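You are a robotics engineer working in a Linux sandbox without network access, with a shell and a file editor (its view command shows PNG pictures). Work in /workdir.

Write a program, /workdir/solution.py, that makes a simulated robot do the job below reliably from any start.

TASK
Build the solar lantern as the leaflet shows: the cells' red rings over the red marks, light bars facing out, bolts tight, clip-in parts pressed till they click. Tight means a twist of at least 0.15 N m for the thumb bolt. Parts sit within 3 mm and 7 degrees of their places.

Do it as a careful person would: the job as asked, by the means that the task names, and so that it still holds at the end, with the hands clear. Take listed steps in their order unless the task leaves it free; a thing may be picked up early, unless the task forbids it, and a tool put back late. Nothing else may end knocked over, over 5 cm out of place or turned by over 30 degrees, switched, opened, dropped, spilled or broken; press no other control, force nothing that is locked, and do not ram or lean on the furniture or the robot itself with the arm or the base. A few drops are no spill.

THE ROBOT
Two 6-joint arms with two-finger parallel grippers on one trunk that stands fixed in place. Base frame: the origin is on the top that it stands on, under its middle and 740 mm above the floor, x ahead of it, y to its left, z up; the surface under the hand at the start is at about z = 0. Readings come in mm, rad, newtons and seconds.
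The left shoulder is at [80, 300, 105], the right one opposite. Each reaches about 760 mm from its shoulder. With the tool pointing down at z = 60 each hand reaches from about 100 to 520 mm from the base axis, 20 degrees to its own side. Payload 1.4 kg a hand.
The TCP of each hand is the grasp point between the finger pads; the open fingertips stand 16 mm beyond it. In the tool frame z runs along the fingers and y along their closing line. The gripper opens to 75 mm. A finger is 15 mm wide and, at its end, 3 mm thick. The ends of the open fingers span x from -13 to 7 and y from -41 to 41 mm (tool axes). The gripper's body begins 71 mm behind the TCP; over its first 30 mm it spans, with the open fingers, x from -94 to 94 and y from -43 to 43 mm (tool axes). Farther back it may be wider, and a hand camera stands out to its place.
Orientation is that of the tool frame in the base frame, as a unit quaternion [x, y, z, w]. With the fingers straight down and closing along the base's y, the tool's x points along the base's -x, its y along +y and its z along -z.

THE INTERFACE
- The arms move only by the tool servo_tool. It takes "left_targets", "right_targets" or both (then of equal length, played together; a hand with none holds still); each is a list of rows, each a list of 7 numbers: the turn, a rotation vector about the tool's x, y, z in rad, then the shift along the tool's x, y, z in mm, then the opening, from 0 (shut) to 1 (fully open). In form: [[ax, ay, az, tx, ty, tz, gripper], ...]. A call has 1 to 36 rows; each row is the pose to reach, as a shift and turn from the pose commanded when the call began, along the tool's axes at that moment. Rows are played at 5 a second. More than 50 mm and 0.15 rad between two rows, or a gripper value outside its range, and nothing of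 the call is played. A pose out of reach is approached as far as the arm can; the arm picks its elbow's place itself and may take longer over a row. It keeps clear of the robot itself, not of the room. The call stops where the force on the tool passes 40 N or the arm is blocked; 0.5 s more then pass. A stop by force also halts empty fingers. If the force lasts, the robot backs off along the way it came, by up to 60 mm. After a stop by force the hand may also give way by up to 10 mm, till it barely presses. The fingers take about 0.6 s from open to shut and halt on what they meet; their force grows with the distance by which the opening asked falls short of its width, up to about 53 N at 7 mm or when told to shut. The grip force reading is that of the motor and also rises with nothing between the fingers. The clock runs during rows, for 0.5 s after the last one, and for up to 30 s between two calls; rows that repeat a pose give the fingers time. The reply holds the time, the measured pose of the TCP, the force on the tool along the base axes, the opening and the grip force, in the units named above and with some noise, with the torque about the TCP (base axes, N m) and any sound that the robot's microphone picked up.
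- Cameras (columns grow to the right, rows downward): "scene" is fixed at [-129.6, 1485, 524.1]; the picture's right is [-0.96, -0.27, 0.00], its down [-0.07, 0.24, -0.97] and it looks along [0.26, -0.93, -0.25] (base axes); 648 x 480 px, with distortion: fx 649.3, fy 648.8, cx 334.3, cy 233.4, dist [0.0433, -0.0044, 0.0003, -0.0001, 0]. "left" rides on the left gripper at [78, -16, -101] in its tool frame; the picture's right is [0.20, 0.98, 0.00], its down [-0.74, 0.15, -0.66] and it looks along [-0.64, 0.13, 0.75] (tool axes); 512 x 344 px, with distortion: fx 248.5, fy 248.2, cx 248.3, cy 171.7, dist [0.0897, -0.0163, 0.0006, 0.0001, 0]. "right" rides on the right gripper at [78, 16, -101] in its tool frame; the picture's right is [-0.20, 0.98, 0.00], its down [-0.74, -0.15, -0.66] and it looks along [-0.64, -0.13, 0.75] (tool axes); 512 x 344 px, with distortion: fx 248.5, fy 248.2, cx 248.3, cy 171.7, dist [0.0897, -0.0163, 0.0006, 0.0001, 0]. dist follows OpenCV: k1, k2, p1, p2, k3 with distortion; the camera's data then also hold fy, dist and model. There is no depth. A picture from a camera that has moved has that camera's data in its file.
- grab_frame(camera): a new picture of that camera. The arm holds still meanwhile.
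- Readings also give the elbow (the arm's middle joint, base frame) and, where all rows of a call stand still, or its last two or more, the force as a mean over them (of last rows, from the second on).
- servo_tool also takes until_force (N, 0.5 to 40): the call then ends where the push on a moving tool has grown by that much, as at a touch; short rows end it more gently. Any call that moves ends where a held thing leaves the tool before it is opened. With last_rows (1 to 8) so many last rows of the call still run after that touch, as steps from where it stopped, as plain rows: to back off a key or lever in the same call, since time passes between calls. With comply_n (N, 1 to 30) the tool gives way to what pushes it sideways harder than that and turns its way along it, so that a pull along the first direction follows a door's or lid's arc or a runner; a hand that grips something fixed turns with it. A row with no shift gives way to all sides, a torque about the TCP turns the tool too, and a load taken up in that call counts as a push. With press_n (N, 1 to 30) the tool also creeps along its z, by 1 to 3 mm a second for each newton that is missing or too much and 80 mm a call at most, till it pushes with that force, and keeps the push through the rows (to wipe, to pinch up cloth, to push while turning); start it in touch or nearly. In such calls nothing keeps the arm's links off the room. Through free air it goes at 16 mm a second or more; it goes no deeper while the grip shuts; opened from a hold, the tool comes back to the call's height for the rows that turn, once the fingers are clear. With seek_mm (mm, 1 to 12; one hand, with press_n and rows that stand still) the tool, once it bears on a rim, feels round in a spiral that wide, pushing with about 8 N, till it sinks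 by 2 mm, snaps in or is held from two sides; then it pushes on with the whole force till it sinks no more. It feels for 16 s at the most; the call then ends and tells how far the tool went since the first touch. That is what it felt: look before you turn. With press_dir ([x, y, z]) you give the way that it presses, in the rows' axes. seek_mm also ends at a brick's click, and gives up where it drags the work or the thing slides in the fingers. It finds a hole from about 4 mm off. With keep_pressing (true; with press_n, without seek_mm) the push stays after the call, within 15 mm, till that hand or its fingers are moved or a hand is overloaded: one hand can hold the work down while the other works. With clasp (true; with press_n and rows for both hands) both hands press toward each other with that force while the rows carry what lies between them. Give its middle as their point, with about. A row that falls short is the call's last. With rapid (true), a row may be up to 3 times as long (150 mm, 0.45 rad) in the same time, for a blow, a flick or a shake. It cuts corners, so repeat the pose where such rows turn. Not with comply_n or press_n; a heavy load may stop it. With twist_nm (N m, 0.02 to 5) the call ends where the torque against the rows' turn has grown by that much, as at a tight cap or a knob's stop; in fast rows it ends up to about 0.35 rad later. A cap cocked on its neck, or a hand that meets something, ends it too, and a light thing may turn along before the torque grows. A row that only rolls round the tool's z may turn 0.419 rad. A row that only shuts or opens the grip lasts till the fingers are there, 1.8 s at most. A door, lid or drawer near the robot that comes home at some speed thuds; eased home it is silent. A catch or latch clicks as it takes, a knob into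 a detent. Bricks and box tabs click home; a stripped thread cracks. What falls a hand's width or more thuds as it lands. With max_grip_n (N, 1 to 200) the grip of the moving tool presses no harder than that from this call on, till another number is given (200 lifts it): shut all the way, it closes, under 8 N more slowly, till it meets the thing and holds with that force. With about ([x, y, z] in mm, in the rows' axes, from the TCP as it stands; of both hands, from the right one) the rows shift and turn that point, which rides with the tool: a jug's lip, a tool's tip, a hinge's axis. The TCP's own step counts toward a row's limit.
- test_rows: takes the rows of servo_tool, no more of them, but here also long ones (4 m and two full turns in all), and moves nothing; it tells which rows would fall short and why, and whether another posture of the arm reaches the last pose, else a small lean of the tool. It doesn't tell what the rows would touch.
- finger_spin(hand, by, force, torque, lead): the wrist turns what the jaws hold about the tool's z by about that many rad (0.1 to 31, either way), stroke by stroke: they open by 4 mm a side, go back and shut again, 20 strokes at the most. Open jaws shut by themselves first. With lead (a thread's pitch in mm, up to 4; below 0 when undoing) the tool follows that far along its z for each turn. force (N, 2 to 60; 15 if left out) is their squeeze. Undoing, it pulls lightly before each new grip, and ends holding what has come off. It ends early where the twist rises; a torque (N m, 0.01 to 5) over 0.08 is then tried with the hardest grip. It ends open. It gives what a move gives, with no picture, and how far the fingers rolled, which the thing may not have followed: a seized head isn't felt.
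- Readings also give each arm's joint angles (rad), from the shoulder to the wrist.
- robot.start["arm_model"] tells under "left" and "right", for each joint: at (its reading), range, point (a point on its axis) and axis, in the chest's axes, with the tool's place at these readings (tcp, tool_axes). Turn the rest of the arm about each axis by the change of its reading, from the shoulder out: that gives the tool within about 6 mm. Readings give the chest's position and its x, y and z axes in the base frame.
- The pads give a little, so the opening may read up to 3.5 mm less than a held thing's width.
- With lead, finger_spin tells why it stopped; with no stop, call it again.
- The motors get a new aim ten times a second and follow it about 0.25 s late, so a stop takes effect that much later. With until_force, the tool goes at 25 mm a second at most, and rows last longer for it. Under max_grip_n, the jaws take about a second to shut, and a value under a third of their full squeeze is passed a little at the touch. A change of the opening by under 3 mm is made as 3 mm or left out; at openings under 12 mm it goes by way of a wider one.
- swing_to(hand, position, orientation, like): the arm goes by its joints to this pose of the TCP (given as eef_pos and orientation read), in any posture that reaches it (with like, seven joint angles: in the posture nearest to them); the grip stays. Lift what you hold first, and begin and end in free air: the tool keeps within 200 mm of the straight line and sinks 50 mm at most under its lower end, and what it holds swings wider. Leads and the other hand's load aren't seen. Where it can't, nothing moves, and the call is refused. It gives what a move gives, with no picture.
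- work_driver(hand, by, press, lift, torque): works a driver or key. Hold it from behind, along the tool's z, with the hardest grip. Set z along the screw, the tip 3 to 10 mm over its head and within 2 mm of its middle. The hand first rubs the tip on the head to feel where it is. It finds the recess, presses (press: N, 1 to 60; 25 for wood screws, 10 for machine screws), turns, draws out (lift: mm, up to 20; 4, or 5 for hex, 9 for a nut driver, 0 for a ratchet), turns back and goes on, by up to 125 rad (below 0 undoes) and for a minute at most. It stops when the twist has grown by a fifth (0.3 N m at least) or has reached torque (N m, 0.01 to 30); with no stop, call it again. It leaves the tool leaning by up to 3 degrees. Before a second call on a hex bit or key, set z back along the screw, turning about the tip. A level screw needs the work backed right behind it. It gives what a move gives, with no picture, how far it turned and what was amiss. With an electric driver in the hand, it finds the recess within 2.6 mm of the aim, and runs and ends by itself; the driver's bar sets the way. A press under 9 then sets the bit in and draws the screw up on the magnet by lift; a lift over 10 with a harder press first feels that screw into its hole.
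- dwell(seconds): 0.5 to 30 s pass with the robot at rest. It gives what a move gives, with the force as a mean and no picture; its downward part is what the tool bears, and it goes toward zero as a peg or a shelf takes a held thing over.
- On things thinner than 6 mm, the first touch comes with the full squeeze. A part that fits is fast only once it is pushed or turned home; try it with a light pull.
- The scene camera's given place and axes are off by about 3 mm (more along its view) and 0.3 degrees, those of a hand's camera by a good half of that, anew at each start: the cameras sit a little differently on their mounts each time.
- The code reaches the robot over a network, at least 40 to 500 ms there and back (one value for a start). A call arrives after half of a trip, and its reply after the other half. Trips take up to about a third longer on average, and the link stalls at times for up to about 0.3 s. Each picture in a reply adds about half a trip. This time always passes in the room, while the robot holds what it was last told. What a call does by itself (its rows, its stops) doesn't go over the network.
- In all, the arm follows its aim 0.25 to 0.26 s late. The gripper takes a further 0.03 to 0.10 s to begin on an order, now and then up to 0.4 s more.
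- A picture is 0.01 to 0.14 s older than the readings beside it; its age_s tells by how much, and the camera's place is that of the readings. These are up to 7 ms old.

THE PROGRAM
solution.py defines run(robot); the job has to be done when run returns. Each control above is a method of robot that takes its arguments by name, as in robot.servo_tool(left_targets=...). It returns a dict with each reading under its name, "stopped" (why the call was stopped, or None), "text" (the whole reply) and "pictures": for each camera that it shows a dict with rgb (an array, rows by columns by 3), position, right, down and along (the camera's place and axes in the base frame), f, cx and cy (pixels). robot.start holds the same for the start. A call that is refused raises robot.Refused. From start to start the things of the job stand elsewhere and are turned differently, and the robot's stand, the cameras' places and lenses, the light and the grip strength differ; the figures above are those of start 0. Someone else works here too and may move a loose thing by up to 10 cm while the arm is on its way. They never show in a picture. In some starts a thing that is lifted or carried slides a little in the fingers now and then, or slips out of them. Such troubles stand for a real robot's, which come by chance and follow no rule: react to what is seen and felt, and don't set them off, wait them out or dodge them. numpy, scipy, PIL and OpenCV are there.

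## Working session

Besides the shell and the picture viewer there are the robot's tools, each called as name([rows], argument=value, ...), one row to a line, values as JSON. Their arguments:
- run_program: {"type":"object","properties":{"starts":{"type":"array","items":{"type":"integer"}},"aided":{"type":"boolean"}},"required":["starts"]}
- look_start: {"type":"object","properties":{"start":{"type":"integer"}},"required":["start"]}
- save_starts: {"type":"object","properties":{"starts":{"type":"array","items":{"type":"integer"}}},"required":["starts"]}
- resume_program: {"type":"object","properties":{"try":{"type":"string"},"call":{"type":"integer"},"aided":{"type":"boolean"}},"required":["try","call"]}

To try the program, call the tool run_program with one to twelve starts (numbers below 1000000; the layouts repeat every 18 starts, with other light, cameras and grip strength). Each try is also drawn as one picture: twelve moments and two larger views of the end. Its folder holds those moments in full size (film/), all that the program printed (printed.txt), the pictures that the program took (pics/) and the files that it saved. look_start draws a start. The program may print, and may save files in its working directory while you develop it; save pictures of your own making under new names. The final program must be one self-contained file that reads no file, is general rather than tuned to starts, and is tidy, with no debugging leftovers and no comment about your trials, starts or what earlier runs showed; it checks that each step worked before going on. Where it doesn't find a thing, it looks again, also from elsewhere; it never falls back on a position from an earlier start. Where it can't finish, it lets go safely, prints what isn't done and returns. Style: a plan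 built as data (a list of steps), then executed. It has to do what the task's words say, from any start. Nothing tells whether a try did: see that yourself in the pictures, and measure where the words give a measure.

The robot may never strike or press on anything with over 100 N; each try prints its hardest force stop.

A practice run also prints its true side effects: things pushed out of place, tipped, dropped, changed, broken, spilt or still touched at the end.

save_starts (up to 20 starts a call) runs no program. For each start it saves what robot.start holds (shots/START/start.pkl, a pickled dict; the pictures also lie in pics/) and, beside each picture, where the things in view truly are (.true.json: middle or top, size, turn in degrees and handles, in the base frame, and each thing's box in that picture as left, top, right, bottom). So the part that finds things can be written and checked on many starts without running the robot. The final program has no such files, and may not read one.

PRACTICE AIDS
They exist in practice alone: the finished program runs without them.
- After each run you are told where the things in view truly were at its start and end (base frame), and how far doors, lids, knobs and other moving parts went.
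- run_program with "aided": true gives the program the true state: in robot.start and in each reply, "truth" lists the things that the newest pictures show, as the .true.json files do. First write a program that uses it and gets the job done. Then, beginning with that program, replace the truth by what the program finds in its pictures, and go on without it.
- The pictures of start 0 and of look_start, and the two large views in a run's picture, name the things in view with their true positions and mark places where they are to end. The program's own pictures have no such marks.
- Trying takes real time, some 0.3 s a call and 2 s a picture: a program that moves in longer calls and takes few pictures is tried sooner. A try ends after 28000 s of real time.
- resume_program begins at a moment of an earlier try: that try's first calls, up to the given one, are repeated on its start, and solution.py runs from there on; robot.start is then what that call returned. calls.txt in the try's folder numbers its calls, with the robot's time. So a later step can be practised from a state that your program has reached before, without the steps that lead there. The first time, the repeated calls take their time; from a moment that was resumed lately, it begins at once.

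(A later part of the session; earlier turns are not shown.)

```bash
cd /workdir && cat src/10_* src/20_* src/35_*
```

```text
import contextlib
import copy
import functools
import itertools
import re
from collections import namedtuple

import cv2
import numpy as np
from scipy.linalg import block_diag
from scipy.ndimage import distance_transform_edt, gaussian_filter1d, map_coordinates
from scipy.sparse.csgraph import dijkstra
from scipy.spatial import ConvexHull
from scipy.spatial.transform import Rotation

# ---------------------------------------------------------------- geometry
# Lengths are in mm. Poses are 4 x 4 matrices. Twists are (shift, turn in rad).

DEG = np.pi / 180
EX, EY, EZ = np.eye(3)


def turn(vector):
    return cv2.Rodrigues(np.asarray(vector, float))[0]


def turn_of(rotation):
    return Rotation.from_matrix(rotation).as_rotvec()


def pose(rotation=None, at=(0, 0, 0)):
    out = np.eye(4)
    if rotation is not None:
        out[:3, :3] = rotation
    out[:3, 3] = at
    return out


def shift(x=0.0, y=0.0, z=0.0):
    return pose(at=(x, y, z))


def rot_x(degrees):
    return pose(turn(EX * degrees * DEG))


def rot_y(degrees):
    return pose(turn(EY * degrees * DEG))


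def rot_z(degrees):
    return pose(turn(EZ * degrees * DEG))


def inv(m):
    return pose(m[:3, :3].T, -m[:3, :3].T @ m[:3, 3])


def apply(m, points):
    return np.asarray(points, float) @ m[:3, :3].T + m[:3, 3]


def carried(poses, balls):
    """Balls (x, y, z, radius) as each of the poses carries them."""
    balls = np.asarray(balls, float)
    points = balls[..., :3] @ np.swapaxes(poses[..., :3, :3], -1, -2) + poses[..., None, :3, 3]
    return np.concatenate([points, np.broadcast_to(balls[..., 3:], points.shape[:-1] + (1,))], -1)


def step_of(twist):
    return pose(turn(twist[3:]), twist[:3])


def twist_of(m):
    return np.r_[m[:3, 3], turn_of(m[:3, :3])]


def adjoint(m):
    """Maps a twist in the frame m to the frame that m is given in."""
    out = np.zeros((6, 6))
    out[:3, :3] = out[3:, 3:] = m[:3, :3]
    out[:3, 3:] = np.cross(m[:3, 3], m[:3, :3].T).T
    return out


def blend(a, b, share):
    step = turn_of(a[:3, :3].T @ b[:3, :3]) * share
    return pose(a[:3, :3] @ turn(step), a[:3, 3] + share * (b[:3, 3] - a[:3, 3]))


def norm(vectors):
    return np.linalg.norm(vectors, axis=-1)


def unit(vectors):
    return vectors / np.maximum(norm(vectors), 1e-9)[..., None]


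def yaw_of(m):
    return np.arctan2(m[1, 0], m[0, 0]) / DEG


def wrap(degrees):
    return (degrees + 180) % 360 - 180


# ---------------------------------------------------------------- solids

COLOURS = {
    'table': (40, 98, 93), 'finger': (58, 58, 58), 'black': (62, 58, 58), 'dark': (18, 18, 18),
    'green': (65, 165, 85), 'white': (225, 225, 225), 'brass': (190, 160, 85), 'red': (215, 65, 68),
    'purple': (165, 105, 210), 'blue': (45, 105, 200), 'steel': (185, 187, 182), 'yellow': (230, 203, 58),
    'grey': (170, 170, 170), 'tray': (215, 215, 215), 'navy': (62, 58, 92), 'copper': (215, 120, 60),
    'amber': (215, 165, 50), 'glass': (160, 168, 163), 'alloy': (195, 195, 188), 'shank': (150, 165, 160),
}
SHINY = {'steel': (0.36, 0.6, 0.58), 'glass': (0.57, 0.69, 0.69), 'alloy': (0.37, 0.46, 0.46),
         'yellow': (0.72, 0.68, 0.45), 'shank': (0.56, 0.65, 0.64)}


class Prism:
    """A box with rounded upright edges; with the full radius it is a cylinder. Holes are prisms too."""

    def __init__(self, paint, length, width, z0, z1, radius=0.0, x=0.0, y=0.0, frame=None, holes=(), light=1.0):
        self.half = np.array([length / 2, width / 2, (z1 - z0) / 2])
        self.radius = radius
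        self.frame = (np.eye(4) if frame is None else frame) @ shift(x, y, (z0 + z1) / 2)
        self.back = inv(self.frame)
        self.holes = list(holes)
        self.rims = np.array([-1, 1]) * self.half[2]
        for hole in self.holes:
            own = hole.back @ self.frame
            if own[2, 2] > 0.99:
                hole.rims = np.clip(hole.rims, *(own[2, 3] + self.rims))
        self.colour = np.array(COLOURS[paint]) * light
        self.side_light = np.array(SHINY.get(paint, (0.56, 0.58, 0.58)))

    def span(self, origin, rays):
        """Where each ray enters and leaves."""
        o, d = apply(self.back, origin), rays @ self.back[:3, :3].T
        d = np.where(np.abs(d) < 1e-9, 1e-9, d)

        def slab(axis, half):
            middle, reach = -o[axis] / d[:, axis], half / np.abs(d[:, axis])
            return middle - reach, middle + reach

        def box(hx, hy):
            (a, b), (c, e) = slab(0, hx), slab(1, hy)
            near, far = np.maximum(a, c), np.minimum(b, e)
            return np.where(near < far, near, np.inf), np.where(near < far, far, -np.inf)

        def disc(cx, cy):
            a = d[:, 0] ** 2 + d[:, 1] ** 2
            middle = -((o[0] - cx) * d[:, 0] + (o[1] - cy) * d[:, 1]) / a
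            square = middle ** 2 - ((o[0] - cx) ** 2 + (o[1] - cy) ** 2 - self.radius ** 2) / a
            reach = np.where(square > 0, np.sqrt(np.abs(square)), -np.inf)
            return middle - reach, middle + reach

        (hx, hy, hz), r = self.half, self.radius
        if r == 0:
            pieces = [box(hx, hy)]
        elif max(hx, hy) - r < 1e-6:
            pieces = [disc(0, 0)]
        else:
            pieces = [box(hx, hy - r), box(hx - r, hy)]
            pieces += [disc(a * (hx - r), b * (hy - r)) for a in (-1, 1) for b in (-1, 1)]
        near, far = slab(2, hz)
        return (np.maximum(near, np.min([p[0] for p in pieces], 0)),
                np.minimum(far, np.max([p[1] for p in pieces], 0)))

    def distance(self, points):
        over = np.abs(apply(self.back, points)) - self.half + (self.radius, self.radius, 0)
        flat = norm(np.maximum(over[:, :2], 0)) + np.minimum(over[:, :2].max(1), 0) - self.radius
        both = np.c_[flat, over[:, 2]]
        return norm(np.maximum(both, 0)) + np.minimum(both.max(1), 0)

    def normal(self, points):
        local = apply(self.back, points)
        over = np.abs(local) - self.half + (self.radius, self.radius, 0)
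        side = np.maximum(over[:, :2], 0) if self.radius else over[:, :2] >= over[:, 1::-1]
        out = np.c_[unit(side * 1.0), np.zeros(len(local))]
        out[over[:, 2] > -1e-4] = EZ
        return (out * np.sign(local)) @ self.frame[:3, :3].T

    def edge_marks(self, eye, pitch):
        """Points on the rims and upright outlines: corner shares (3), rounding normal (2), tangent (3), edge."""
        (hx, hy, _), r, hz = self.half, self.radius, np.ptp(self.rims) / 2
        eye = apply(self.back, eye)
        lines = []

        def spread(length):
            count = max(1, int(length / pitch))
            return (np.arange(count) + 0.5) / count * 2 - 1

        def add(*columns):
            lines.append(np.column_stack(np.broadcast_arrays(*columns, len(lines))))

        for end in (-1, 1):
            for side in (-1, 1):
                if hx - r > 0.5:
                    add(spread(2 * (hx - r)) * (1 - 0.5 / hx), side, end, 0, side, 1, 0, 0)
                if hy - r > 0.5:
                    add(side, spread(2 * (hy - r)) * (1 - 0.5 / hy), end, side, 0, 0, 1, 0)
        for a, b in itertools.product((-1, 1), repeat=2):
            if r == 0:
                add(a, b, spread(2 * hz), 0, 0, 0, 0, 1)
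                continue
            angle = (spread(r * np.pi / 2) + 1) * np.pi / 4
            nx, ny = a * np.cos(angle), b * np.sin(angle)
            for end in (-1, 1):
                add(a, b, end, nx, ny, -ny, nx, 0)
            toward = eye[:2] - (a * (hx - r), b * (hy - r))
            for way in (-1, 1):
                angle = np.arctan2(toward[1], toward[0]) + way * np.arccos(min(1.0, r / max(norm(toward), 1e-6)))
                if np.cos(angle) * a >= 0 and np.sin(angle) * b >= 0:
                    add(a, b, spread(2 * hz), np.cos(angle), np.sin(angle), 0, 0, 1)
        return np.vstack(lines)

    def points_at(self, marks):
        local = marks[:, :3] * (self.half - (self.radius, self.radius, 0))
        local[:, :2] += marks[:, 3:5] * self.radius
        local[:, 2] = np.interp(marks[:, 2], (-1, 1), self.rims)
        return apply(self.frame, local)

    def moved(self, place):
        twin = copy.copy(self)
        twin.frame = place @ self.frame
        twin.back = inv(twin.frame)
        twin.holes = [hole.moved(place) for hole in self.holes]
        return twin

    def corners(self):
        signs = np.array(list(itertools.product((-1, 1), repeat=3)))
        return apply(self.frame, signs * self.half)


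def rod(paint, diameter, z0, z1, **more):
    return Prism(paint, diameter, diameter, z0, z1, diameter / 2, **more)


class Hull:
    """A convex solid through given points; it only hides what lies behind it."""

    holes = ()

    def __init__(self, paint, points):
        self.points = np.array(points, float)
        self.planes = np.unique(np.round(ConvexHull(self.points).equations, 6), axis=0)
        self.colour = np.array(COLOURS[paint], float)
        self.side_light = np.full(3, 0.8)

    def span(self, origin, rays):
        slope = rays @ self.planes[:, :3].T
        cross = -(self.planes[:, :3] @ origin + self.planes[:, 3]) / np.where(np.abs(slope) < 1e-9, 1e-9, slope)
        return np.where(slope < 0, cross, -np.inf).max(1), np.where(slope >= 0, cross, np.inf).min(1)

    def distance(self, points):
        return (points @ self.planes[:, :3].T + self.planes[:, 3]).max(1)

    def normal(self, points):
        return self.planes[(points @ self.planes[:, :3].T + self.planes[:, 3]).argmax(1), :3]

    def corners(self):
        return self.points


class Shape:
    """A rigid union of solids."""

    def __init__(self, *solids):
        self.solids = solids
        self.pieces = [piece for solid in solids for piece in (solid, *solid.holes)]
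        corners = np.vstack([solid.corners() for solid in solids])
        self.low, self.high = corners.min(0), corners.max(0)
        self.middle = (self.low + self.high) / 2
        self.box = Prism('dark', *(self.high - self.low)[:2], self.low[2], self.high[2], 0, *self.middle[:2])
        self.reach = norm(self.high - self.middle)

    def cast(self, origin, rays):
        """Depth, piece and normal of the first hit of each ray."""
        depth, piece = np.full(len(rays), np.inf), np.full(len(rays), -1)
        near, far = self.box.span(origin, rays)
        inside = np.flatnonzero((near < far) & (far > 0))
        for solid in self.solids if len(inside) else ():
            near, far = solid.span(origin, rays[inside])
            met = (near < far) & (near > 0) & (near < depth[inside])
            if not met.any():
                continue
            rows, near, far = inside[met], near[met], far[met]
            first = self.pieces.index(solid)
            which = np.full(len(rows), first)
            gaps = [hole.span(origin, rays[rows]) for hole in solid.holes]
            for number, (start, end) in 2 * list(enumerate(gaps)):
                through = (start <= near + 1e-3) & (end > near)
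                near, which = np.where(through, end, near), np.where(through, first + 1 + number, which)
            hit = (near < far - 1e-3) & (near < depth[rows])
            depth[rows[hit]], piece[rows[hit]] = near[hit], which[hit]
        normal = np.zeros((len(rays), 3))
        for number in np.unique(piece[piece >= 0]):
            rows = piece == number
            face = self.pieces[number].normal(origin + rays[rows] * depth[rows, None])
            normal[rows] = -face * np.sign((face * rays[rows]).sum(1))[:, None]
        return depth, piece, normal

    def distance(self, points):
        return np.min([np.max([solid.distance(points), *[-hole.distance(points) for hole in solid.holes]], 0)
                       for solid in self.solids], 0)

    def skin(self):
        """Points along the solids' edges, about 6 mm apart."""
        points = np.vstack([solid.points_at(solid.edge_marks(eye, 3.0)) for solid in self.solids
                            for eye in 1000 * np.eye(3)])
        points = points[self.distance(points) < 0.1]
        return points[np.unique(np.rint(points / 6), axis=0, return_index=True)[1]]

    def floor(self, rotation):
        """How far the lowest point lies under the origin when the shape is turned so."""
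        points = np.vstack([solid.points_at(solid.edge_marks(1000 * EZ, 1.0)) for solid in self.solids])
        return -(points[self.distance(points) < 0.1] @ rotation[2, :3]).min()


def trace(scene, origin, rays):
    """Depth, colour and owner (-1: the bench) that rays meet in a list of (shape, pose)."""
    depth = np.where(rays[:, 2] < -1e-3, -origin[2] / np.minimum(rays[:, 2], -1e-3), 3000.0)
    colour = np.tile(np.array(COLOURS['table'], float), (len(rays), 1))
    owner = np.full(len(rays), -1)
    for number, (shape, place) in enumerate(scene):
        toward = apply(place, shape.middle) - origin
        rows = np.flatnonzero(toward @ toward - np.maximum(rays @ toward, 0) ** 2 < shape.reach ** 2)
        if not len(rows):
            continue
        found, piece, normal = shape.cast(apply(inv(place), origin), rays[rows] @ place[:3, :3])
        hit = np.isfinite(found) & ((found < depth[rows]) | (owner[rows] < 0))
        rows, piece = rows[hit], piece[hit]
        up = np.clip(normal[hit] @ place[2, :3], -0.4, 1)[:, None]
        base = np.array([p.colour for p in shape.pieces])[piece]
        side = np.array([p.side_light for p in shape.pieces])[piece]
        depth[rows], colour[rows], owner[rows] = found[hit], base * (side + (1 - side) * up), number
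    return depth, colour, owner


# ---------------------------------------------------------------- the kit

def foot_shape(marks=()):
    """The foot; marks are the x and y of its red marks."""
    pockets = [Prism('black', 67.6, 19.1, 5.7, 20, x=CELL_X, y=y, light=0.75) for y in CELL_YS]
    pockets.append(Prism('black', 23.6, 41.6, 12.2, 20, x=38, light=0.85))
    return Shape(
        Prism('black', 140, 56, 0, 15, 12.2, holes=pockets),
        *[rod('brass', 11, 15, 20, x=x, holes=[rod('dark', 6, 10, 25, x=x)]) for x in BOLT_XS],
        *[Prism('steel', 1, 8, 5.7, 15.2, x=CELL_X + end, y=y) for y in CELL_YS for end in (-33.5, 33.5)],
        *[Prism('red', 13.5, 16.3, 1, 5.9, x=x, y=y) for x, y in marks])


def deck_shape():
    holes = [Prism('grey', 5.8, 13.4, 13.5, 30, x=-38, light=0.4), rod('dark', 7.4, -1, 30, x=38)]
    holes += [rod('green', 5.8, -1, 30, x=x, light=0.25) for x in BOLT_XS]
    return Shape(
        Prism('green', 140, 56, 0, 20.4, 12.4, holes=holes),
        rod('white', 42.3, 20.4, 24.7), Prism('brass', 9.7, 9.7, 24.7, 39),
        *[rod('green', 19, 20.4, 28.1, x=x, holes=[rod('green', 14.6, 10, 40, x=x, light=0.6)]) for x in BOLT_XS])


def core_shape():
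    slots = [Prism('alloy', 18.4, 5.6, 0, 38, y=11.9, frame=rot_z(side),
                   holes=[Prism('alloy', 15.1, 3.9, 2, 39, y=11.05, frame=rot_z(side), light=0.8),
                          Prism('alloy', 8.7, 6, 2, 39, y=15, frame=rot_z(side), light=0.8)])
             for side in range(0, 360, 90)]
    return Shape(Prism('alloy', 18.3, 18.3, 0, 38, holes=[Prism('dark', 10.3, 10.3, -1, 39, light=3)]), *slots)


def roof_shape():
    holes = [Prism('green', 67.4, 45.1, 14.4, 20, light=0.85)]
    holes += [rod('green', 7.7, -1, 20, x=x, light=0.25) for x in (-42, 42)]
    holes += [rod('green', 6, -1, 20, x=x, light=0.25) for x in BOLT_XS]
    return Shape(Prism('green', 140, 56, 0, 16, 12, holes=holes),
                 *[Prism('copper', 6.5, 8.5, 13, 14.5, x=x) for x in (-22, 22)])


def handle_shape():
    flat = rot_x(90)
    gaps = [Prism('yellow', 71.6, 50.3, -20, 20, 2, y=5.15, frame=flat), Prism('yellow', 120, 30, -30, 0)]
    return Shape(Prism('yellow', 94.4, 59.8, -6.1, 6.1, 8.2, y=9.9, frame=flat, holes=gaps),
                 *[rod('yellow', 7, -7.6, 0, x=x) for x in (-42, 42)])


def tray_shape():
    holes = [Prism('dark', 67.8, 18.7, 7, 20, x=-52.3, y=y, light=3) for y in (-44.6, -8.4)]
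    holes += [rod('dark', 7.8, 3, 20, x=x, y=38.5, light=3) for x in (2.3, 86.3)]
    holes.append(Prism('dark', 6, 13.5, 3, 20, x=72.5, y=-31.8, light=3))
    return Shape(Prism('tray', 192.6, 128.5, 0, 12.6, 4, holes=holes))


CELL_X, CELL_YS, MARK_OFFSET, BOLT_XS = -10.2, (-11.1, 11.1), 24.6, (-60, 60)
SHAPES = {
    'foot': foot_shape(),
    'cell': Shape(rod('purple', 18.4, -32.5, 32.5, frame=rot_y(90)), rod('red', 18.5, 18.2, 27, frame=rot_y(90))),
    'board': Shape(Prism('blue', 22, 40, 0, 2), Prism('steel', 13, 13, 2, 10, light=1.15), rod('steel', 5.9, 10, 34),
                   *[Prism('black', 7, 7, 2, 3.3, x=-4 * side, y=13 * side) for side in (-1, 1)]),
    'deck': deck_shape(),
    'stopper': Shape(Prism('red', 12, 20, 5.8, 14), Prism('red', 5.6, 12.8, 0, 5.8)),
    'knob': Shape(rod('black', 15.4, 0, 15)),
    'core': core_shape(),
    'bar': Shape(Prism('steel', 12, 3, 0, 52), Prism('amber', 7.2, 0.2, 3, 48.3, y=-1.5)),
    'globe': Shape(rod('glass', 49.2, 0, 74, holes=[rod('glass', 43.4, -1, 75)])),
    'disc': Shape(rod('steel', 49, 9, 17), rod('steel', 38, 0, 9)),
    'pillar': Shape(rod('yellow', 14, 0, 88, holes=[rod('yellow', 6, -1, 90, light=0.3)])),
    'roof': roof_shape(),
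    'bolt': Shape(rod('black', 22, 127.8, 140), rod('shank', 5, 0, 127.8)),
    'panel': Shape(Prism('navy', 66, 44, 0, 3.8)),
    'handle': handle_shape(),
    'tray': tray_shape(),
    'bar rack': Shape(Prism('grey', 170.4, 44, 0, 17.6, 3)),
    'pillar rack': Shape(Prism('grey', 192.6, 56, 0, 31.6, 3)),
}

SEATS = {  # where the parts are kept in their holders
    'tray': [('cell', shift(-52.3, -44.8, 16.4)), ('cell', shift(-52.3, -8.6, 16.4) @ rot_z(180)),
             ('board', shift(24, -32, 20.4)), ('panel', shift(-52.3, 38.4, 20))],
    'bar rack': [('bar', shift(x, 0, 3)) for x in (-63, -21, 21, 63)],
    'pillar rack': [('pillar', shift(-75, 0, 10)), ('pillar', shift(-27, 0, 10)),
                    ('bolt', shift(24, 0, 4)), ('bolt', shift(76, 0, 4))],
}
SPARE_SEATS = {'handle': shift(44.3, 38.5, 12.6), 'stopper': shift(72.5, -31.8, 6.8)}  # in the tray
UPRIGHT, OVER, ON_SIDE, ON_END = np.eye(4), rot_x(180), rot_x(90), rot_y(90)

# How a kind is found: its telling colour, the place and area (mm2) of that colour, in how many turns about z
# it looks the same (0: it is round), and the ways in which it can lie on the bench, the usual one first.
Looks = namedtuple('Looks', 'paint spot area turns rests')
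LOOKS = {
    'deck': Looks('green', (0, 0, 15), 6500, 1, [UPRIGHT, OVER]),
    'foot': Looks('black', (0, 0, 12), 6500, 1, [UPRIGHT]),
    'roof': Looks('green', (0, 0, 12), 7000, 2, [UPRIGHT, OVER]),
    'tray': Looks('purple', (-52.3, -26.7, 18), 900, 1, [UPRIGHT]),
    'pillar rack': Looks('yellow', (-51, 0, 65), 750, 1, [UPRIGHT]),
    'bar rack': Looks('grey', (0, 0, 14), 6000, 1, [UPRIGHT]),
    'handle': Looks('yellow', (0, 0, 26), 2000, 2, [ON_SIDE]),
    'disc': Looks('grey', (0, 0, 16), 1500, 0, [UPRIGHT, OVER]),
    'globe': Looks('glass', (0, 0, 37), 2500, 0, [UPRIGHT, ON_END]),
    'core': Looks('grey', (0, 0, 28), 350, 4, [UPRIGHT, ON_END]),
    'stopper': Looks('red', (0, 0, 8), 300, 2, [ON_END, OVER, UPRIGHT, ON_SIDE]),
    'knob': Looks('black', (0, 0, 8), 260, 0, [UPRIGHT, ON_END]),
    'cell': Looks('purple', (-7, 0, 0), 900, 1, [UPRIGHT]),
    'board': Looks('blue', (0, 0, 2), 400, 2, [UPRIGHT]),
    'bar': Looks('yellow', (0, 0, 26), 300, 1, [rot_x(-90), ON_SIDE]),
    'pillar': Looks('yellow', (0, 0, 44), 1100, 0, [ON_END, UPRIGHT]),
    'bolt': Looks('black', (0, 0, 134), 330, 0, [rot_y(86.3)]),
    'panel': Looks('navy', (0, 0, 3), 2200, 2, [UPRIGHT]),
}
```

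```bash
cd /workdir && cat src/30_* src/40_* src/45_*
```

```text
# ---------------------------------------------------------------- pictures and edges

TAP = 0.5
TAPS = np.arange(-4, 4.01, TAP)
BLUR = 0.8
PALETTE = {name: COLOURS[name] for name in ('table', 'black', 'green', 'grey', 'red', 'purple', 'blue', 'yellow', 'navy')}
PALETTE['glass'] = (88, 112, 108)


def tint(rgb):
    """Colours in a space in which shade counts for little."""
    logs = np.log(rgb + 32.0)
    return np.stack([logs[..., 0] - logs[..., 1], logs[..., 2] - logs[..., 1], 0.33 * logs[..., 1]], -1)


class Lens:
    def __init__(self, data):
        self.size = np.array(np.shape(data['rgb'])[1::-1])
        self.focal = np.array([data['f'], data.get('fy', data['f'])])
        self.centre = np.array([data['cx'], data['cy']])
        self.dist = np.array(data.get('dist', np.zeros(5)), float)

    def project(self, points):
        """Pixels of points that are given in the camera's frame."""
        x, y = np.moveaxis(points[..., :2] / np.maximum(points[..., 2:], 1.0), -1, 0)
        k1, k2, p1, p2, _ = self.dist
        square = np.minimum(x * x + y * y, 2.5)
        gain = 1 + square * (k1 + k2 * square)
        bent = (x * gain + 2 * p1 * x * y + p2 * (square + 2 * x * x),
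                y * gain + 2 * p2 * x * y + p1 * (square + 2 * y * y))
        return np.stack(bent, -1) * self.focal + self.centre

    def rays(self, pixels):
        matrix = np.diag(np.r_[self.focal, 1.0])
        matrix[:2, 2] = self.centre
        flat = cv2.undistortPoints(np.asarray(pixels, float).reshape(-1, 1, 2), matrix, self.dist)[:, 0]
        return unit(np.c_[flat, np.ones(len(flat))])

    def shows(self, pixels, margin=0):
        return ((pixels > margin) & (pixels < self.size - 1 - margin)).all(-1)

    def at(self, image, pixels):
        spots = np.clip(np.rint(pixels).astype(int), 0, self.size - 1)
        return image[spots[..., 1], spots[..., 0]]

    def silhouette(self, shape, seen, grown=0):
        """A mask that covers each solid of a shape."""
        mask = np.zeros(self.size[::-1], np.uint8)
        for solid in shape.solids:
            corners = apply(seen, solid.corners())
            points = np.linspace(corners[:, None], corners[None], 5).reshape(-1, 3)
            points = points[points[:, 2] > 0.4 * norm(points)]
            if len(points):
                cv2.fillConvexPoly(mask, cv2.convexHull(np.rint(self.project(points)).astype(np.int32)), 1)
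        return cv2.dilate(mask, np.ones((2 * grown + 1,) * 2)) > 0


class Picture(Lens):
    def __init__(self, data):
        super().__init__(data)
        self.rgb = np.asarray(data['rgb'], np.float32)
        self.slopes, self.blurs = {}, {}
        self.hidden = np.zeros(self.rgb.shape[:2], bool)

    def tints(self):
        return tint(cv2.GaussianBlur(self.rgb, (0, 0), 0.7))

    def paints(self):
        """For each pixel, the number of the nearest colour of the palette."""
        return np.argmin([norm(self.tints - tint(np.array(colour))) for colour in PALETTE.values()], 0)

    def painted(self, name):
        return self.paints == list(PALETTE).index(name)

    def soft(self, blur):
        if blur not in self.blurs:
            self.blurs[blur] = cv2.GaussianBlur(self.rgb, (0, 0), blur)
        return self.blurs[blur]

    def slope(self, blur):
        """Colour gradients along x and y, scaled so that any clear edge has a length near 1."""
        if blur not in self.slopes:
            soft = self.soft(blur)
            both = np.dstack([cv2.Sobel(soft, -1, 1, 0, scale=1 / 8), cv2.Sobel(soft, -1, 0, 1, scale=1 / 8)])
            power = (both ** 2).sum(2)
            level = np.sqrt(cv2.GaussianBlur(power, (0, 0), 1.5 * blur) + power)
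            self.slopes[blur] = both * (~self.hidden / (0.7 * level + 6.0 / blur))[..., None]
        return self.slopes[blur]


def lookup(image, pixels, way=cv2.INTER_LINEAR):
    return cv2.remap(image, pixels.astype(np.float32), None, way, borderMode=cv2.BORDER_REPLICATE)


class Outline:
    """The edges of the first thing of a scene as a camera should see them, with the colours on their two sides.

    A thing that stands off the bench can have anything behind it, so those colours are taken from the picture."""

    def __init__(self, picture, camera, scene, spacing=2.5):
        shape, place = scene[0]
        self.picture, self.camera, self.scene = picture, camera, scene
        seen = inv(camera) @ place
        eye = inv(seen)[:3, 3]
        pitch = spacing * norm(eye - shape.middle) / picture.focal[0]
        marks = [piece.edge_marks(eye, pitch) for piece in shape.pieces]
        self.points = np.vstack([piece.points_at(m) for piece, m in zip(shape.pieces, marks)])
        tangents = np.vstack([m[:, 5:8] @ piece.frame[:3, :3].T for piece, m in zip(shape.pieces, marks)])
        self.edge = np.concatenate([100 * k + m[:, 8] for k, m in enumerate(marks)]).astype(int)
        ahead = apply(seen, self.points)
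        self.range = norm(ahead)
        self.pixels = picture.project(ahead)
        along = picture.project(ahead + 0.1 * tangents @ seen[:3, :3].T) - self.pixels
        self.normals = unit(along)[:, ::-1] * (1, -1)
        stretch = norm(along) * 10 * self.range / picture.focal[0]
        curve = np.concatenate([piece.radius * m[:, 7] for piece, m in zip(shape.pieces, marks)])
        self.slack = self.range / 110 + np.sqrt(0.6 * curve * self.range / picture.focal[0]) / np.maximum(stretch, 0.25)
        self.keep(picture.shows(self.pixels, 4) & (ahead[:, 2] > 20) & (stretch > 0.25))
        depth, colour, owner = self.across(np.array([-0.2, 0.2]))
        self.contrast = colour[:, 1] - colour[:, 0]
        self.outward = np.diff((owner != 0) * 1)[:, 0] * (apply(place, self.points)[:, 2] > 45)
        self.inner = np.where(self.outward[:, None] > 0, colour[:, 0], colour[:, 1])
        gap = np.where(owner == 0, np.abs(depth - self.range[:, None]), np.inf).min(1)
        telling = norm(self.contrast) > np.where(owner.max(1) > 0, 45, 14)
        telling |= (self.outward != 0) & (owner.min(1) < 0)
        self.keep((gap < self.slack) & (depth.min(1) > self.range - self.slack) & telling)

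    def keep(self, rows):
        for name in ('points', 'edge', 'slack', 'range', 'pixels', 'normals', 'contrast', 'outward', 'inner', 'kernel', 'zero'):
            if hasattr(self, name):
                setattr(self, name, getattr(self, name)[rows])

    def __len__(self):
        return len(self.points)

    def across(self, offsets):
        pixels = self.pixels[:, None] + offsets[:, None] * self.normals[:, None]
        rays = self.picture.rays(pixels) @ self.camera[:3, :3].T if len(self) else np.zeros((0, 3))
        depth, colour, owner = trace(self.scene, self.camera[:3, 3], rays)
        size = pixels.shape[:2]
        return depth.reshape(size), colour.reshape(*size, 3), owner.reshape(size)

    def agreement(self, pixels, blur):
        """How well each edge point fits the picture if it lies at pixels (trials x points x 2)."""
        slopes = self.picture.at(self.picture.slope(blur), pixels)
        normals, rows = self.normals.astype(np.float32), self.outward != 0
        slopes = slopes[..., :3] * normals[:, :1] + slopes[..., 3:] * normals[:, 1:]
        fits = np.einsum('tpk,pk->tp', slopes, unit(self.contrast).astype(np.float32))
        if rows.any():
            way = self.outward[rows, None]
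            behind = self.picture.at(self.picture.soft(blur), pixels[:, rows] + (1 + 1.5 * blur) * way * normals[rows])
            fits[:, rows] = np.einsum('tpk,tpk->tp', slopes[:, rows], way * unit(behind - self.inner[rows]))
        return fits * self.picture.shows(pixels)

    def prepare(self):
        """Draws the expected colour profile across each edge point; its slope is the filter that finds it."""
        offsets = np.arange(-4.125, 4.2, TAP / 2)
        _, colour, owner = self.across(offsets)
        behind = self.picture.at(self.picture.soft(1.0), self.pixels + 3.5 * self.outward[:, None] * self.normals)
        colour = np.where(((owner != 0) & (self.outward[:, None] * offsets > 0))[..., None], behind[:, None], colour)
        self.contrast = np.where(self.outward[:, None], self.outward[:, None] * (behind - self.inner), self.contrast)
        colour = (colour[:, ::2] + colour[:, 1::2]) / 2
        slope = gaussian_filter1d(colour, BLUR / TAP, axis=1, order=1, mode='nearest')
        self.kernel = (slope * np.exp(-0.5 * (TAPS / 1.2) ** 2)[:, None])[:, 4:-4]
        own = self.respond(slope)
        best = own[:, 1:-1].argmax(1) + 1
        self.zero = peak_at(own, best) * TAP - 2
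        self.kernel = self.kernel / np.maximum(own.max(1), 1e-6)[:, None, None]
        self.keep((np.abs(self.zero) < 0.7) & (np.sqrt(np.maximum(own.max(1), 0)) > 4))
        return self

    def respond(self, slope):
        windows = np.lib.stride_tricks.sliding_window_view(slope, self.kernel.shape[1], axis=1)
        return np.einsum('psck,pkc->ps', windows, self.kernel)

    def measure(self, pixels, reach):
        """Offset along the normal of the edge nearest to each pixel, and its strength (1: as expected)."""
        offsets = np.arange(-reach - 3, reach + 3.01, TAP)
        line = pixels[:, None] + offsets[:, None] * self.normals[:, None]
        along = (self.normals[:, ::-1] * (1, -1))[:, None]
        profile = sum(lookup(self.picture.rgb, line + k * along, cv2.INTER_CUBIC) for k in (-0.9, 0, 0.9)) / 3
        response = self.respond(np.gradient(profile, axis=1))
        places = offsets[4:-4]
        inner = response[:, 1:-1]
        crest = (inner >= response[:, :-2]) & (inner >= response[:, 2:]) & (inner > 0)
        merit = crest * np.minimum(inner, 1.0) * np.exp(-0.5 * (places[1:-1] / (0.7 * reach)) ** 2)
        best = merit.argmax(1) + 1
        strength = response[np.arange(len(best)), best] * (merit.max(1) > 0)
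        return places[0] + peak_at(response, best) * TAP - self.zero, strength

    def jacobian(self, seen):
        """Pixels of the points, and their motion along the normals for a twist of the thing in its own frame."""
        ahead = apply(seen, self.points)
        pixels = self.picture.project(ahead)
        moved = self.picture.project(ahead[:, None] + 0.01 * seen[:3, :3].T) - pixels[:, None]
        pull = np.einsum('pak,pk->pa', moved, self.normals) * 100
        return pixels, np.c_[pull, np.cross(self.points, pull)]

    def weights(self, strength):
        """Points of one edge share their bias, so a long edge counts for less than its number of points."""
        _, group, count = np.unique(self.edge, return_inverse=True, return_counts=True)
        noise = 0.12 + 9.0 / np.maximum(norm(self.contrast) * np.minimum(strength, 1.5), 1.0)
        bias = 0.015 + (0.13 * self.picture.focal[0] / self.range) ** 2
        return (strength > 0.2) / (noise ** 2 + bias * count[group])


def peak_at(curves, index):
    rows = np.arange(len(curves))
    before, at, after = (curves[rows, index + k] for k in (-1, 0, 1))
    return index + np.clip(0.5 * (before - after) / np.minimum(before - 2 * at + after, -1e-9), -1, 1)


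def rough_fit(outline, seen, doubt, dice):
    """Draws poses from the doubt about a thing and narrows them down to the one whose edges agree best."""
    root = np.linalg.cholesky(doubt + 1e-10 * np.eye(6))
    rows = np.linspace(0, len(outline) - 1, min(len(outline), 110)).astype(int)
    outline.keep(rows)

    def pixels_for(draws):
        twists = draws @ root.T
        points = outline.points @ Rotation.from_rotvec(twists[:, 3:]).as_matrix().transpose(0, 2, 1)
        return outline.picture.project(apply(seen, points + twists[:, None, :3]))

    sway = np.sqrt(((pixels_for(np.eye(6)) - outline.pixels) ** 2).sum(2).mean(1).sum())
    kept, scatter, count = np.zeros((1, 6)), 1.3, int(np.clip(12 * sway ** 2, 200, 1200))
    while True:
        blur = 4.0 if sway * scatter > 12 else 2.0 if sway * scatter > 3 else 1.0
        draws = np.vstack([kept, kept[np.arange(count) % len(kept)] + scatter * dice.normal(size=(count, 6))])
        merit = outline.agreement(pixels_for(draws), blur).mean(1) - 0.004 * (draws ** 2).sum(1)
        kept, scatter, count = draws[np.argsort(-merit)[:10]], scatter * 0.4, 250
        if sway * scatter < 0.6:
            return root @ kept[0], merit.max()


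Fit = namedtuple('Fit', 'place information edges count')


def fine_fit(picture, camera, scene, start, doubt):
    """Moves the first thing of a scene until its edges lie on the picture's. The doubt is about its place there."""
    shape, expected = scene[0]
    scene, place = list(scene), start
    prior = np.linalg.inv(doubt + 1e-10 * np.eye(6))
    for reach in (3, 2):
        scene[0] = shape, place
        outline = Outline(picture, camera, scene)
        if len(outline) < 8 or len(outline.prepare()) < 8:
            return None
        offsets, strength = outline.measure(outline.pixels, reach)
        targets = outline.pixels + offsets[:, None] * outline.normals
        for step in range(5):
            pixels, jacobian = outline.jacobian(inv(camera) @ place)
            misses = ((targets - pixels) * outline.normals).sum(1)
            weights = outline.weights(strength) / (1 + (misses / max(0.55, reach / (step + 1.5))) ** 2) ** 2
            information = (jacobian.T * weights) @ jacobian
            pull = jacobian.T @ (weights * misses) + prior @ twist_of(inv(place) @ expected)
            place = place @ step_of(np.linalg.solve(information + prior, pull))
    pixels, jacobian = outline.jacobian(inv(camera) @ place)
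    misses = ((targets - pixels) * outline.normals).sum(1)
    found = (np.abs(misses) < 0.9) & (strength > 0.25)
    return Fit(place, information, found.mean(), len(outline))


def expected_colours(picture, camera, scene, pixels):
    """The colours that a scene gives the pixels, with a camera's blur, and who owns each pixel."""
    spots = pixels[:, None] + np.array([(0, 0), (1.4, 0), (-0.7, 1.2), (-0.7, -1.2)])
    _, colours, owners = trace(scene, camera[:3, 3], picture.rays(spots) @ camera[:3, :3].T)
    return colours.reshape(-1, 4, 3).mean(1), owners[::4]


def pixels_around(picture, shape, seen, most=500):
    rows, columns = np.nonzero(picture.silhouette(shape, seen, 3))
    return np.c_[columns, rows][::max(1, len(rows) // most)]


def likeness(picture, camera, scene, shades=(1,)):
    """The share of the pixels on and round the first thing of a scene that have its colours, in the best of some shades."""
    shape, place = scene[0]
    pixels = pixels_around(picture, shape, inv(camera) @ place)
    if len(pixels) < 10:
        return 0.0
    colours, owners = expected_colours(picture, camera, scene, pixels)
    good = np.exp(-(norm(tint(np.multiply.outer(shades, colours)) - picture.at(picture.tints, pixels)) / 0.28) ** 2)
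    inside, beside = (good[:, owners == owner].mean(1).max() if owner in owners else 1.0 * (owner < 0) for owner in (0, -1))
    return inside * (0.5 + 0.5 * beside) if len(shades) == 1 else inside
# ---------------------------------------------------------------- the arms' build

JOINT_LOW = np.array([-2.583, -1.536, 0.035, -1.536, 0.035, -2.059])
JOINT_HIGH = np.array([3.019, 2.059, 3.054, 1.536, 3.107, 2.059])
JOINT_KEEP = np.array([0.1, 0.1, 0.42, 0.03, 0.25, 0.04])
UPPER_ARM, FOREARM, WRIST = 264.0, np.array([245.0, 0.0, 60.0]), 74.0
STRAIGHT_ELBOW = np.arctan2(FOREARM[2], FOREARM[0])
TIP = 16.5
FINGER = np.array([  # z, far x, near x, inner y, outer y
    (TIP, -5, 6, 0, 2.6), (0, -19, 7, 0, 6.5), (-35, -52, 9.5, 0.4, 15.5), (-55, -92, 11, 0.9, 23), (-71, -92, 12, 1, 23)])
FINGER_EDGE = np.array([(7.95, 0, 12.66), (7.95, 1.64, 12.66), (8.16, 6.28, -14), (8.14, 20.9, -49.1)])  # the camera's side


def spin(axis, angles):
    """Turns about the axis 0, 1 or 2, as an array of poses."""
    out = np.zeros(np.shape(angles) + (4, 4))
    a, b = (axis + 1) % 3, (axis + 2) % 3
    out[..., axis, axis] = out[..., 3, 3] = 1
    out[..., a, a] = out[..., b, b] = np.cos(angles)
    out[..., b, a] = np.sin(angles)
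    out[..., a, b] = -out[..., b, a]
    return out


def link_poses(sign, joints):
    """The six links and the tool in the frame of the arm's stand. The sign is -1 for the left arm."""
    q = np.moveaxis(joints, -1, 0)
    steps = (shift(0, 0, 105) @ spin(2, sign * q[0]), shift(20) @ spin(1, q[1]),
             shift(0, 0, UPPER_ARM) @ spin(1, q[2] - np.pi / 2), shift(*FOREARM) @ spin(1, q[3]),
             shift(WRIST) @ spin(2, sign * (np.pi / 2 - q[4])), spin(0, sign * q[5]), shift(166.3, 0, -44) @ rot_y(90))
    return list(itertools.accumulate(steps, np.matmul))


def joint_screws(sign, joints):
    """The twist of the tool, in its own axes, for a turn of each joint."""
    *links, tool = link_poses(sign, joints)
    axes = (sign * EZ, EY, EY, EY, -sign * EZ, sign * EX)
    return np.array([adjoint(inv(tool) @ link)[:, 3:] @ axis for link, axis in zip(links, axes)]).T


def solve_joints(sign, tools):
    """The joints for tool poses in the frame of the arm's stand; NaN where there are none."""
    wrist = tools[..., :3, :] @ (-44, 0, -166.3, 1) - (0, 0, 105)
    swivel = np.arctan2(wrist[..., 1], wrist[..., 0])
    rest = spin(2, -swivel) @ tools
    side = np.arcsin(np.clip(rest[..., 1, 2], -1, 1))
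    pitch = (np.arctan2(-rest[..., 2, 2], rest[..., 0, 2]) + 2) % (2 * np.pi) - 2
    rest = spin(2, -side) @ spin(1, -pitch) @ rest
    out = norm(wrist[..., :2]) - 20 - WRIST * np.cos(pitch)
    up = wrist[..., 2] + WRIST * np.sin(pitch)
    fore = norm(FOREARM)
    cosine = (out ** 2 + up ** 2 - UPPER_ARM ** 2 - fore ** 2) / (2 * UPPER_ARM * fore)
    bend = np.arccos(np.where(np.abs(cosine) < 0.995, cosine, np.nan))
    shoulder = np.arctan2(out, up) - np.arctan2(fore * np.sin(bend), UPPER_ARM + fore * cosine)
    elbow = bend + STRAIGHT_ELBOW
    return np.stack([sign * swivel, shoulder, elbow, pitch - shoulder - elbow + np.pi / 2, np.pi / 2 - sign * side,
                     sign * np.arctan2(rest[..., 2, 1], rest[..., 1, 1])], -1)


def joint_room(joints):
    """How far the joints are from the ends of their useful range, in rad."""
    room = (np.minimum(joints - JOINT_LOW, JOINT_HIGH - joints) - JOINT_KEEP).min(-1)
    stretch = 0.22 * (joints[..., 2] - STRAIGHT_ELBOW) ** 2 - 0.01
    return np.nan_to_num(np.minimum(room, stretch), nan=-9.0)


def finger_shape():
    """The finger on the tool's +y side when shut, a little larger than it is, and the rail it runs on."""
    grown = FINGER + (0, -0.7, 0.7, -0.4, 0.7)
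    grown[0, 0] += 0.7
    return [[(x, y, cut[0]) for cut in pair for x in cut[1:3] for y in cut[3:]] for pair in zip(grown, grown[1:])]


def finger_balls():
    """Balls (x, y, z, radius) that fill the finger on the tool's +y side when shut."""
    balls, z = [], TIP - 1.3
    while z > -71:
        far, near, inner, outer = (np.interp(-z, -FINGER[:, 0], FINGER[:, k]) for k in range(1, 5))
        radius = (outer - inner) / 2
        pitch = max(3.0, 1.2 * radius)
        xs = np.linspace(far + radius, near - 0.8 * radius, int((near - far) / pitch) + 1)
        balls += [(x, inner + radius, z, radius) for x in xs]
        z -= pitch
    for z in (-12, -24, -35, -45, -55, -66):
        far, near, inner, outer = (np.interp(-z, -FINGER[:, 0], FINGER[:, k]) for k in range(1, 5))
        balls += [(far, inner + 1, z, 1), (far, outer, z, 1), (near, outer, z, 1)]
    return np.array(balls)


def hand_balls(sign, opening):
    """Balls that fill the fingers, the gripper's body and the camera, in the tool's frame; for one opening or many."""
    body = [(x, y, -86, 20) for x in (-74, -53, -31, -10) for y in (-28, 0, 28)]
    body += [(x, y, z, 1) for x in (-94, 10) for y in (-43, 0, 43) for z in (-71, -101)]
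    body += [(-44, 0, z, 38) for z in (-115, -140, -165)]
    body += [(x, sign * (x + 44) / 8, -116, 12) for x in (0, 18, 36, 54)] + [(84, 16 * sign, -108, 21)]
    finger = padded(FINGER_BALLS) + np.asarray(opening)[..., None, None] * (0, 0.5, 0, 0)
    body = np.broadcast_to(padded(np.array(body, float)), finger.shape[:-2] + (len(body), 4))
    return np.concatenate([finger, finger * (1, -1, 1, 1), body], -2)


def padded(balls):
    """The farther from the fingers' ends, the less surely the hand's place is known."""
    return balls + np.clip(0.035 * (norm(balls[:, :3] - TIP * EZ) - 35), 0, 4)[:, None] * (0, 0, 0, 1)


FINGER_BALLS = finger_balls()
FINGERS = [Shape(*[Hull('finger', np.array(points) * (1, side, 1)) for points in finger_shape()]) for side in (-1, 1)]
RAIL = Shape(Prism('finger', 106, 130, -101, -66, x=-39))
LINK_BALLS = [  # link, then x, y, z and radius in its frame
    *[(0, 0, 0, z, 52) for z in (-70, -35, 0)], *[(1, 0, 0, z, 45) for z in range(45, 280, 44)],
    *[(2, x, 0, 60, 40) for x in range(40, 250, 41)], (3, 40, 0, 0, 40), (3, 74, 0, 0, 40), (3, 74, 0, 40, 36)]
# ---------------------------------------------------------------- what the robot believes

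def spread_of(*values):
    """A twist's covariance from its standard deviations: x, y, z in mm, then three turns in degrees."""
    return np.diag((np.array(values) * (1, 1, 1, DEG, DEG, DEG)) ** 2)


class Belief:
    """One Kalman filter over the errors of the arms, of the cameras' mounts and of the things' places."""

    def __init__(self):
        self.frames = []
        self.covariance = np.zeros((0, 0))

    def enrol(self, frame, covariance):
        start = len(self.covariance)
        self.frames.append(frame)
        self.covariance = block_diag(self.covariance, covariance)
        return slice(start, len(self.covariance))

    def save(self):
        return self.covariance.copy(), [dict(vars(frame)) for frame in self.frames]

    def restore(self, saved):
        self.covariance = saved[0].copy()
        for frame, state in zip(self.frames, saved[1]):
            vars(frame).update(state)

    def relation(self, frame, reference):
        """The pose of a frame as seen from another, and how its error depends on the state."""
        seen = inv(reference.pose()) @ frame.pose()
        return seen, frame.jacobian() - adjoint(inv(seen)) @ reference.jacobian()

    def doubt(self, frame, reference):
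        jacobian = self.relation(frame, reference)[1]
        return jacobian @ self.covariance @ jacobian.T

    def learn(self, frame, reference, seen, information):
        """Takes in a measurement of where a frame is, as seen from another."""
        expected, jacobian = self.relation(frame, reference)
        shared = self.covariance @ jacobian.T
        gain = shared @ np.linalg.solve(np.eye(6) + information @ jacobian @ shared, information)
        change = gain @ twist_of(inv(expected) @ seen)
        self.covariance -= gain @ shared.T
        self.covariance = (self.covariance + self.covariance.T) / 2
        for each in self.frames:
            each.nudge(change[each.slots])


class Frame:
    """A pose on top of its parent's; its error is a twist in its own axes."""

    def __init__(self, belief, parent, local, covariance):
        self.belief, self.parent, self.local = belief, parent, local
        self.slots = belief.enrol(self, covariance)

    def pose(self):
        return self.parent.pose() @ self.local if self.parent else self.local

    def own_jacobian(self):
        return np.eye(6)

    def jacobian(self):
        out = np.zeros((6, len(self.belief.covariance)))
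        if self.parent:
            out += adjoint(inv(self.local)) @ self.parent.jacobian()
        out[:, self.slots] += self.own_jacobian()
        return out

    def nudge(self, change):
        self.local = self.local @ step_of(change)

    def loosen(self, covariance):
        self.belief.covariance[self.slots, self.slots] += covariance

    def fade(self, share):
        """Keeps only this share of the link between the frame's error and all else."""
        self.belief.covariance[self.slots] *= share
        self.belief.covariance[:, self.slots] *= share

    def put(self, parent, local, covariance):
        self.parent, self.local = parent, local
        self.fade(0)
        self.loosen(covariance)

    def turn_about(self, step):
        """The frame was believed to lie one way round, and lies another."""
        back, covariance = adjoint(inv(step)), self.belief.covariance
        self.local = self.local @ step
        covariance[self.slots] = back @ covariance[self.slots]
        covariance[:, self.slots] = covariance[:, self.slots] @ back.T

    def hang_on(self, parent):
        """From now on the frame moves with another parent; it stays where it is."""
        local, rows = self.belief.relation(self, parent)
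        self.parent, self.local = parent, local
        covariance = self.belief.covariance
        covariance[self.slots] = rows @ covariance
        covariance[:, self.slots] = covariance @ rows.T


class Linkage(Frame):
    """The tool on an arm's stand. Each joint is off its reading by an offset and a sag under the hand's weight."""

    def __init__(self, belief, stand, sign):
        spread = np.array([1.5, 1.5, 1.5, 3.5, 2, 2, 0.01, 0.5, 0.5, 1.5, 1.5, 1.5]) * DEG
        super().__init__(belief, stand, np.eye(4), np.diag(spread ** 2))
        self.sign, self.errors = sign, np.zeros(12)
        self.joints = self.settled = np.zeros(6)

    def levers(self, joints):
        """The weight's lever about each joint, per 400 mm."""
        *links, tool = link_poses(self.sign, joints)
        middle = tool[..., :3, :] @ (-40, 0, -120, 1)
        axes = ((2, self.sign), (1, 1), (1, 1), (1, 1), (2, -self.sign), (0, self.sign))
        return np.stack([way * np.cross(middle - link[..., :3, 3], link[..., :3, axis])[..., 2]
                         for link, (axis, way) in zip(links, axes)], -1) / 400

    def bend(self, joints):
        return self.errors[:6] + self.errors[6:] * self.levers(joints)

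    def set(self, joints):
        self.joints = joints
        self.local = link_poses(self.sign, joints + self.bend(joints))[-1]

    def own_jacobian(self):
        screws = joint_screws(self.sign, self.joints + self.bend(self.joints))
        return np.c_[screws, screws * self.levers(self.joints)]

    def nudge(self, change):
        self.errors = self.errors + change
        self.set(self.joints)
```

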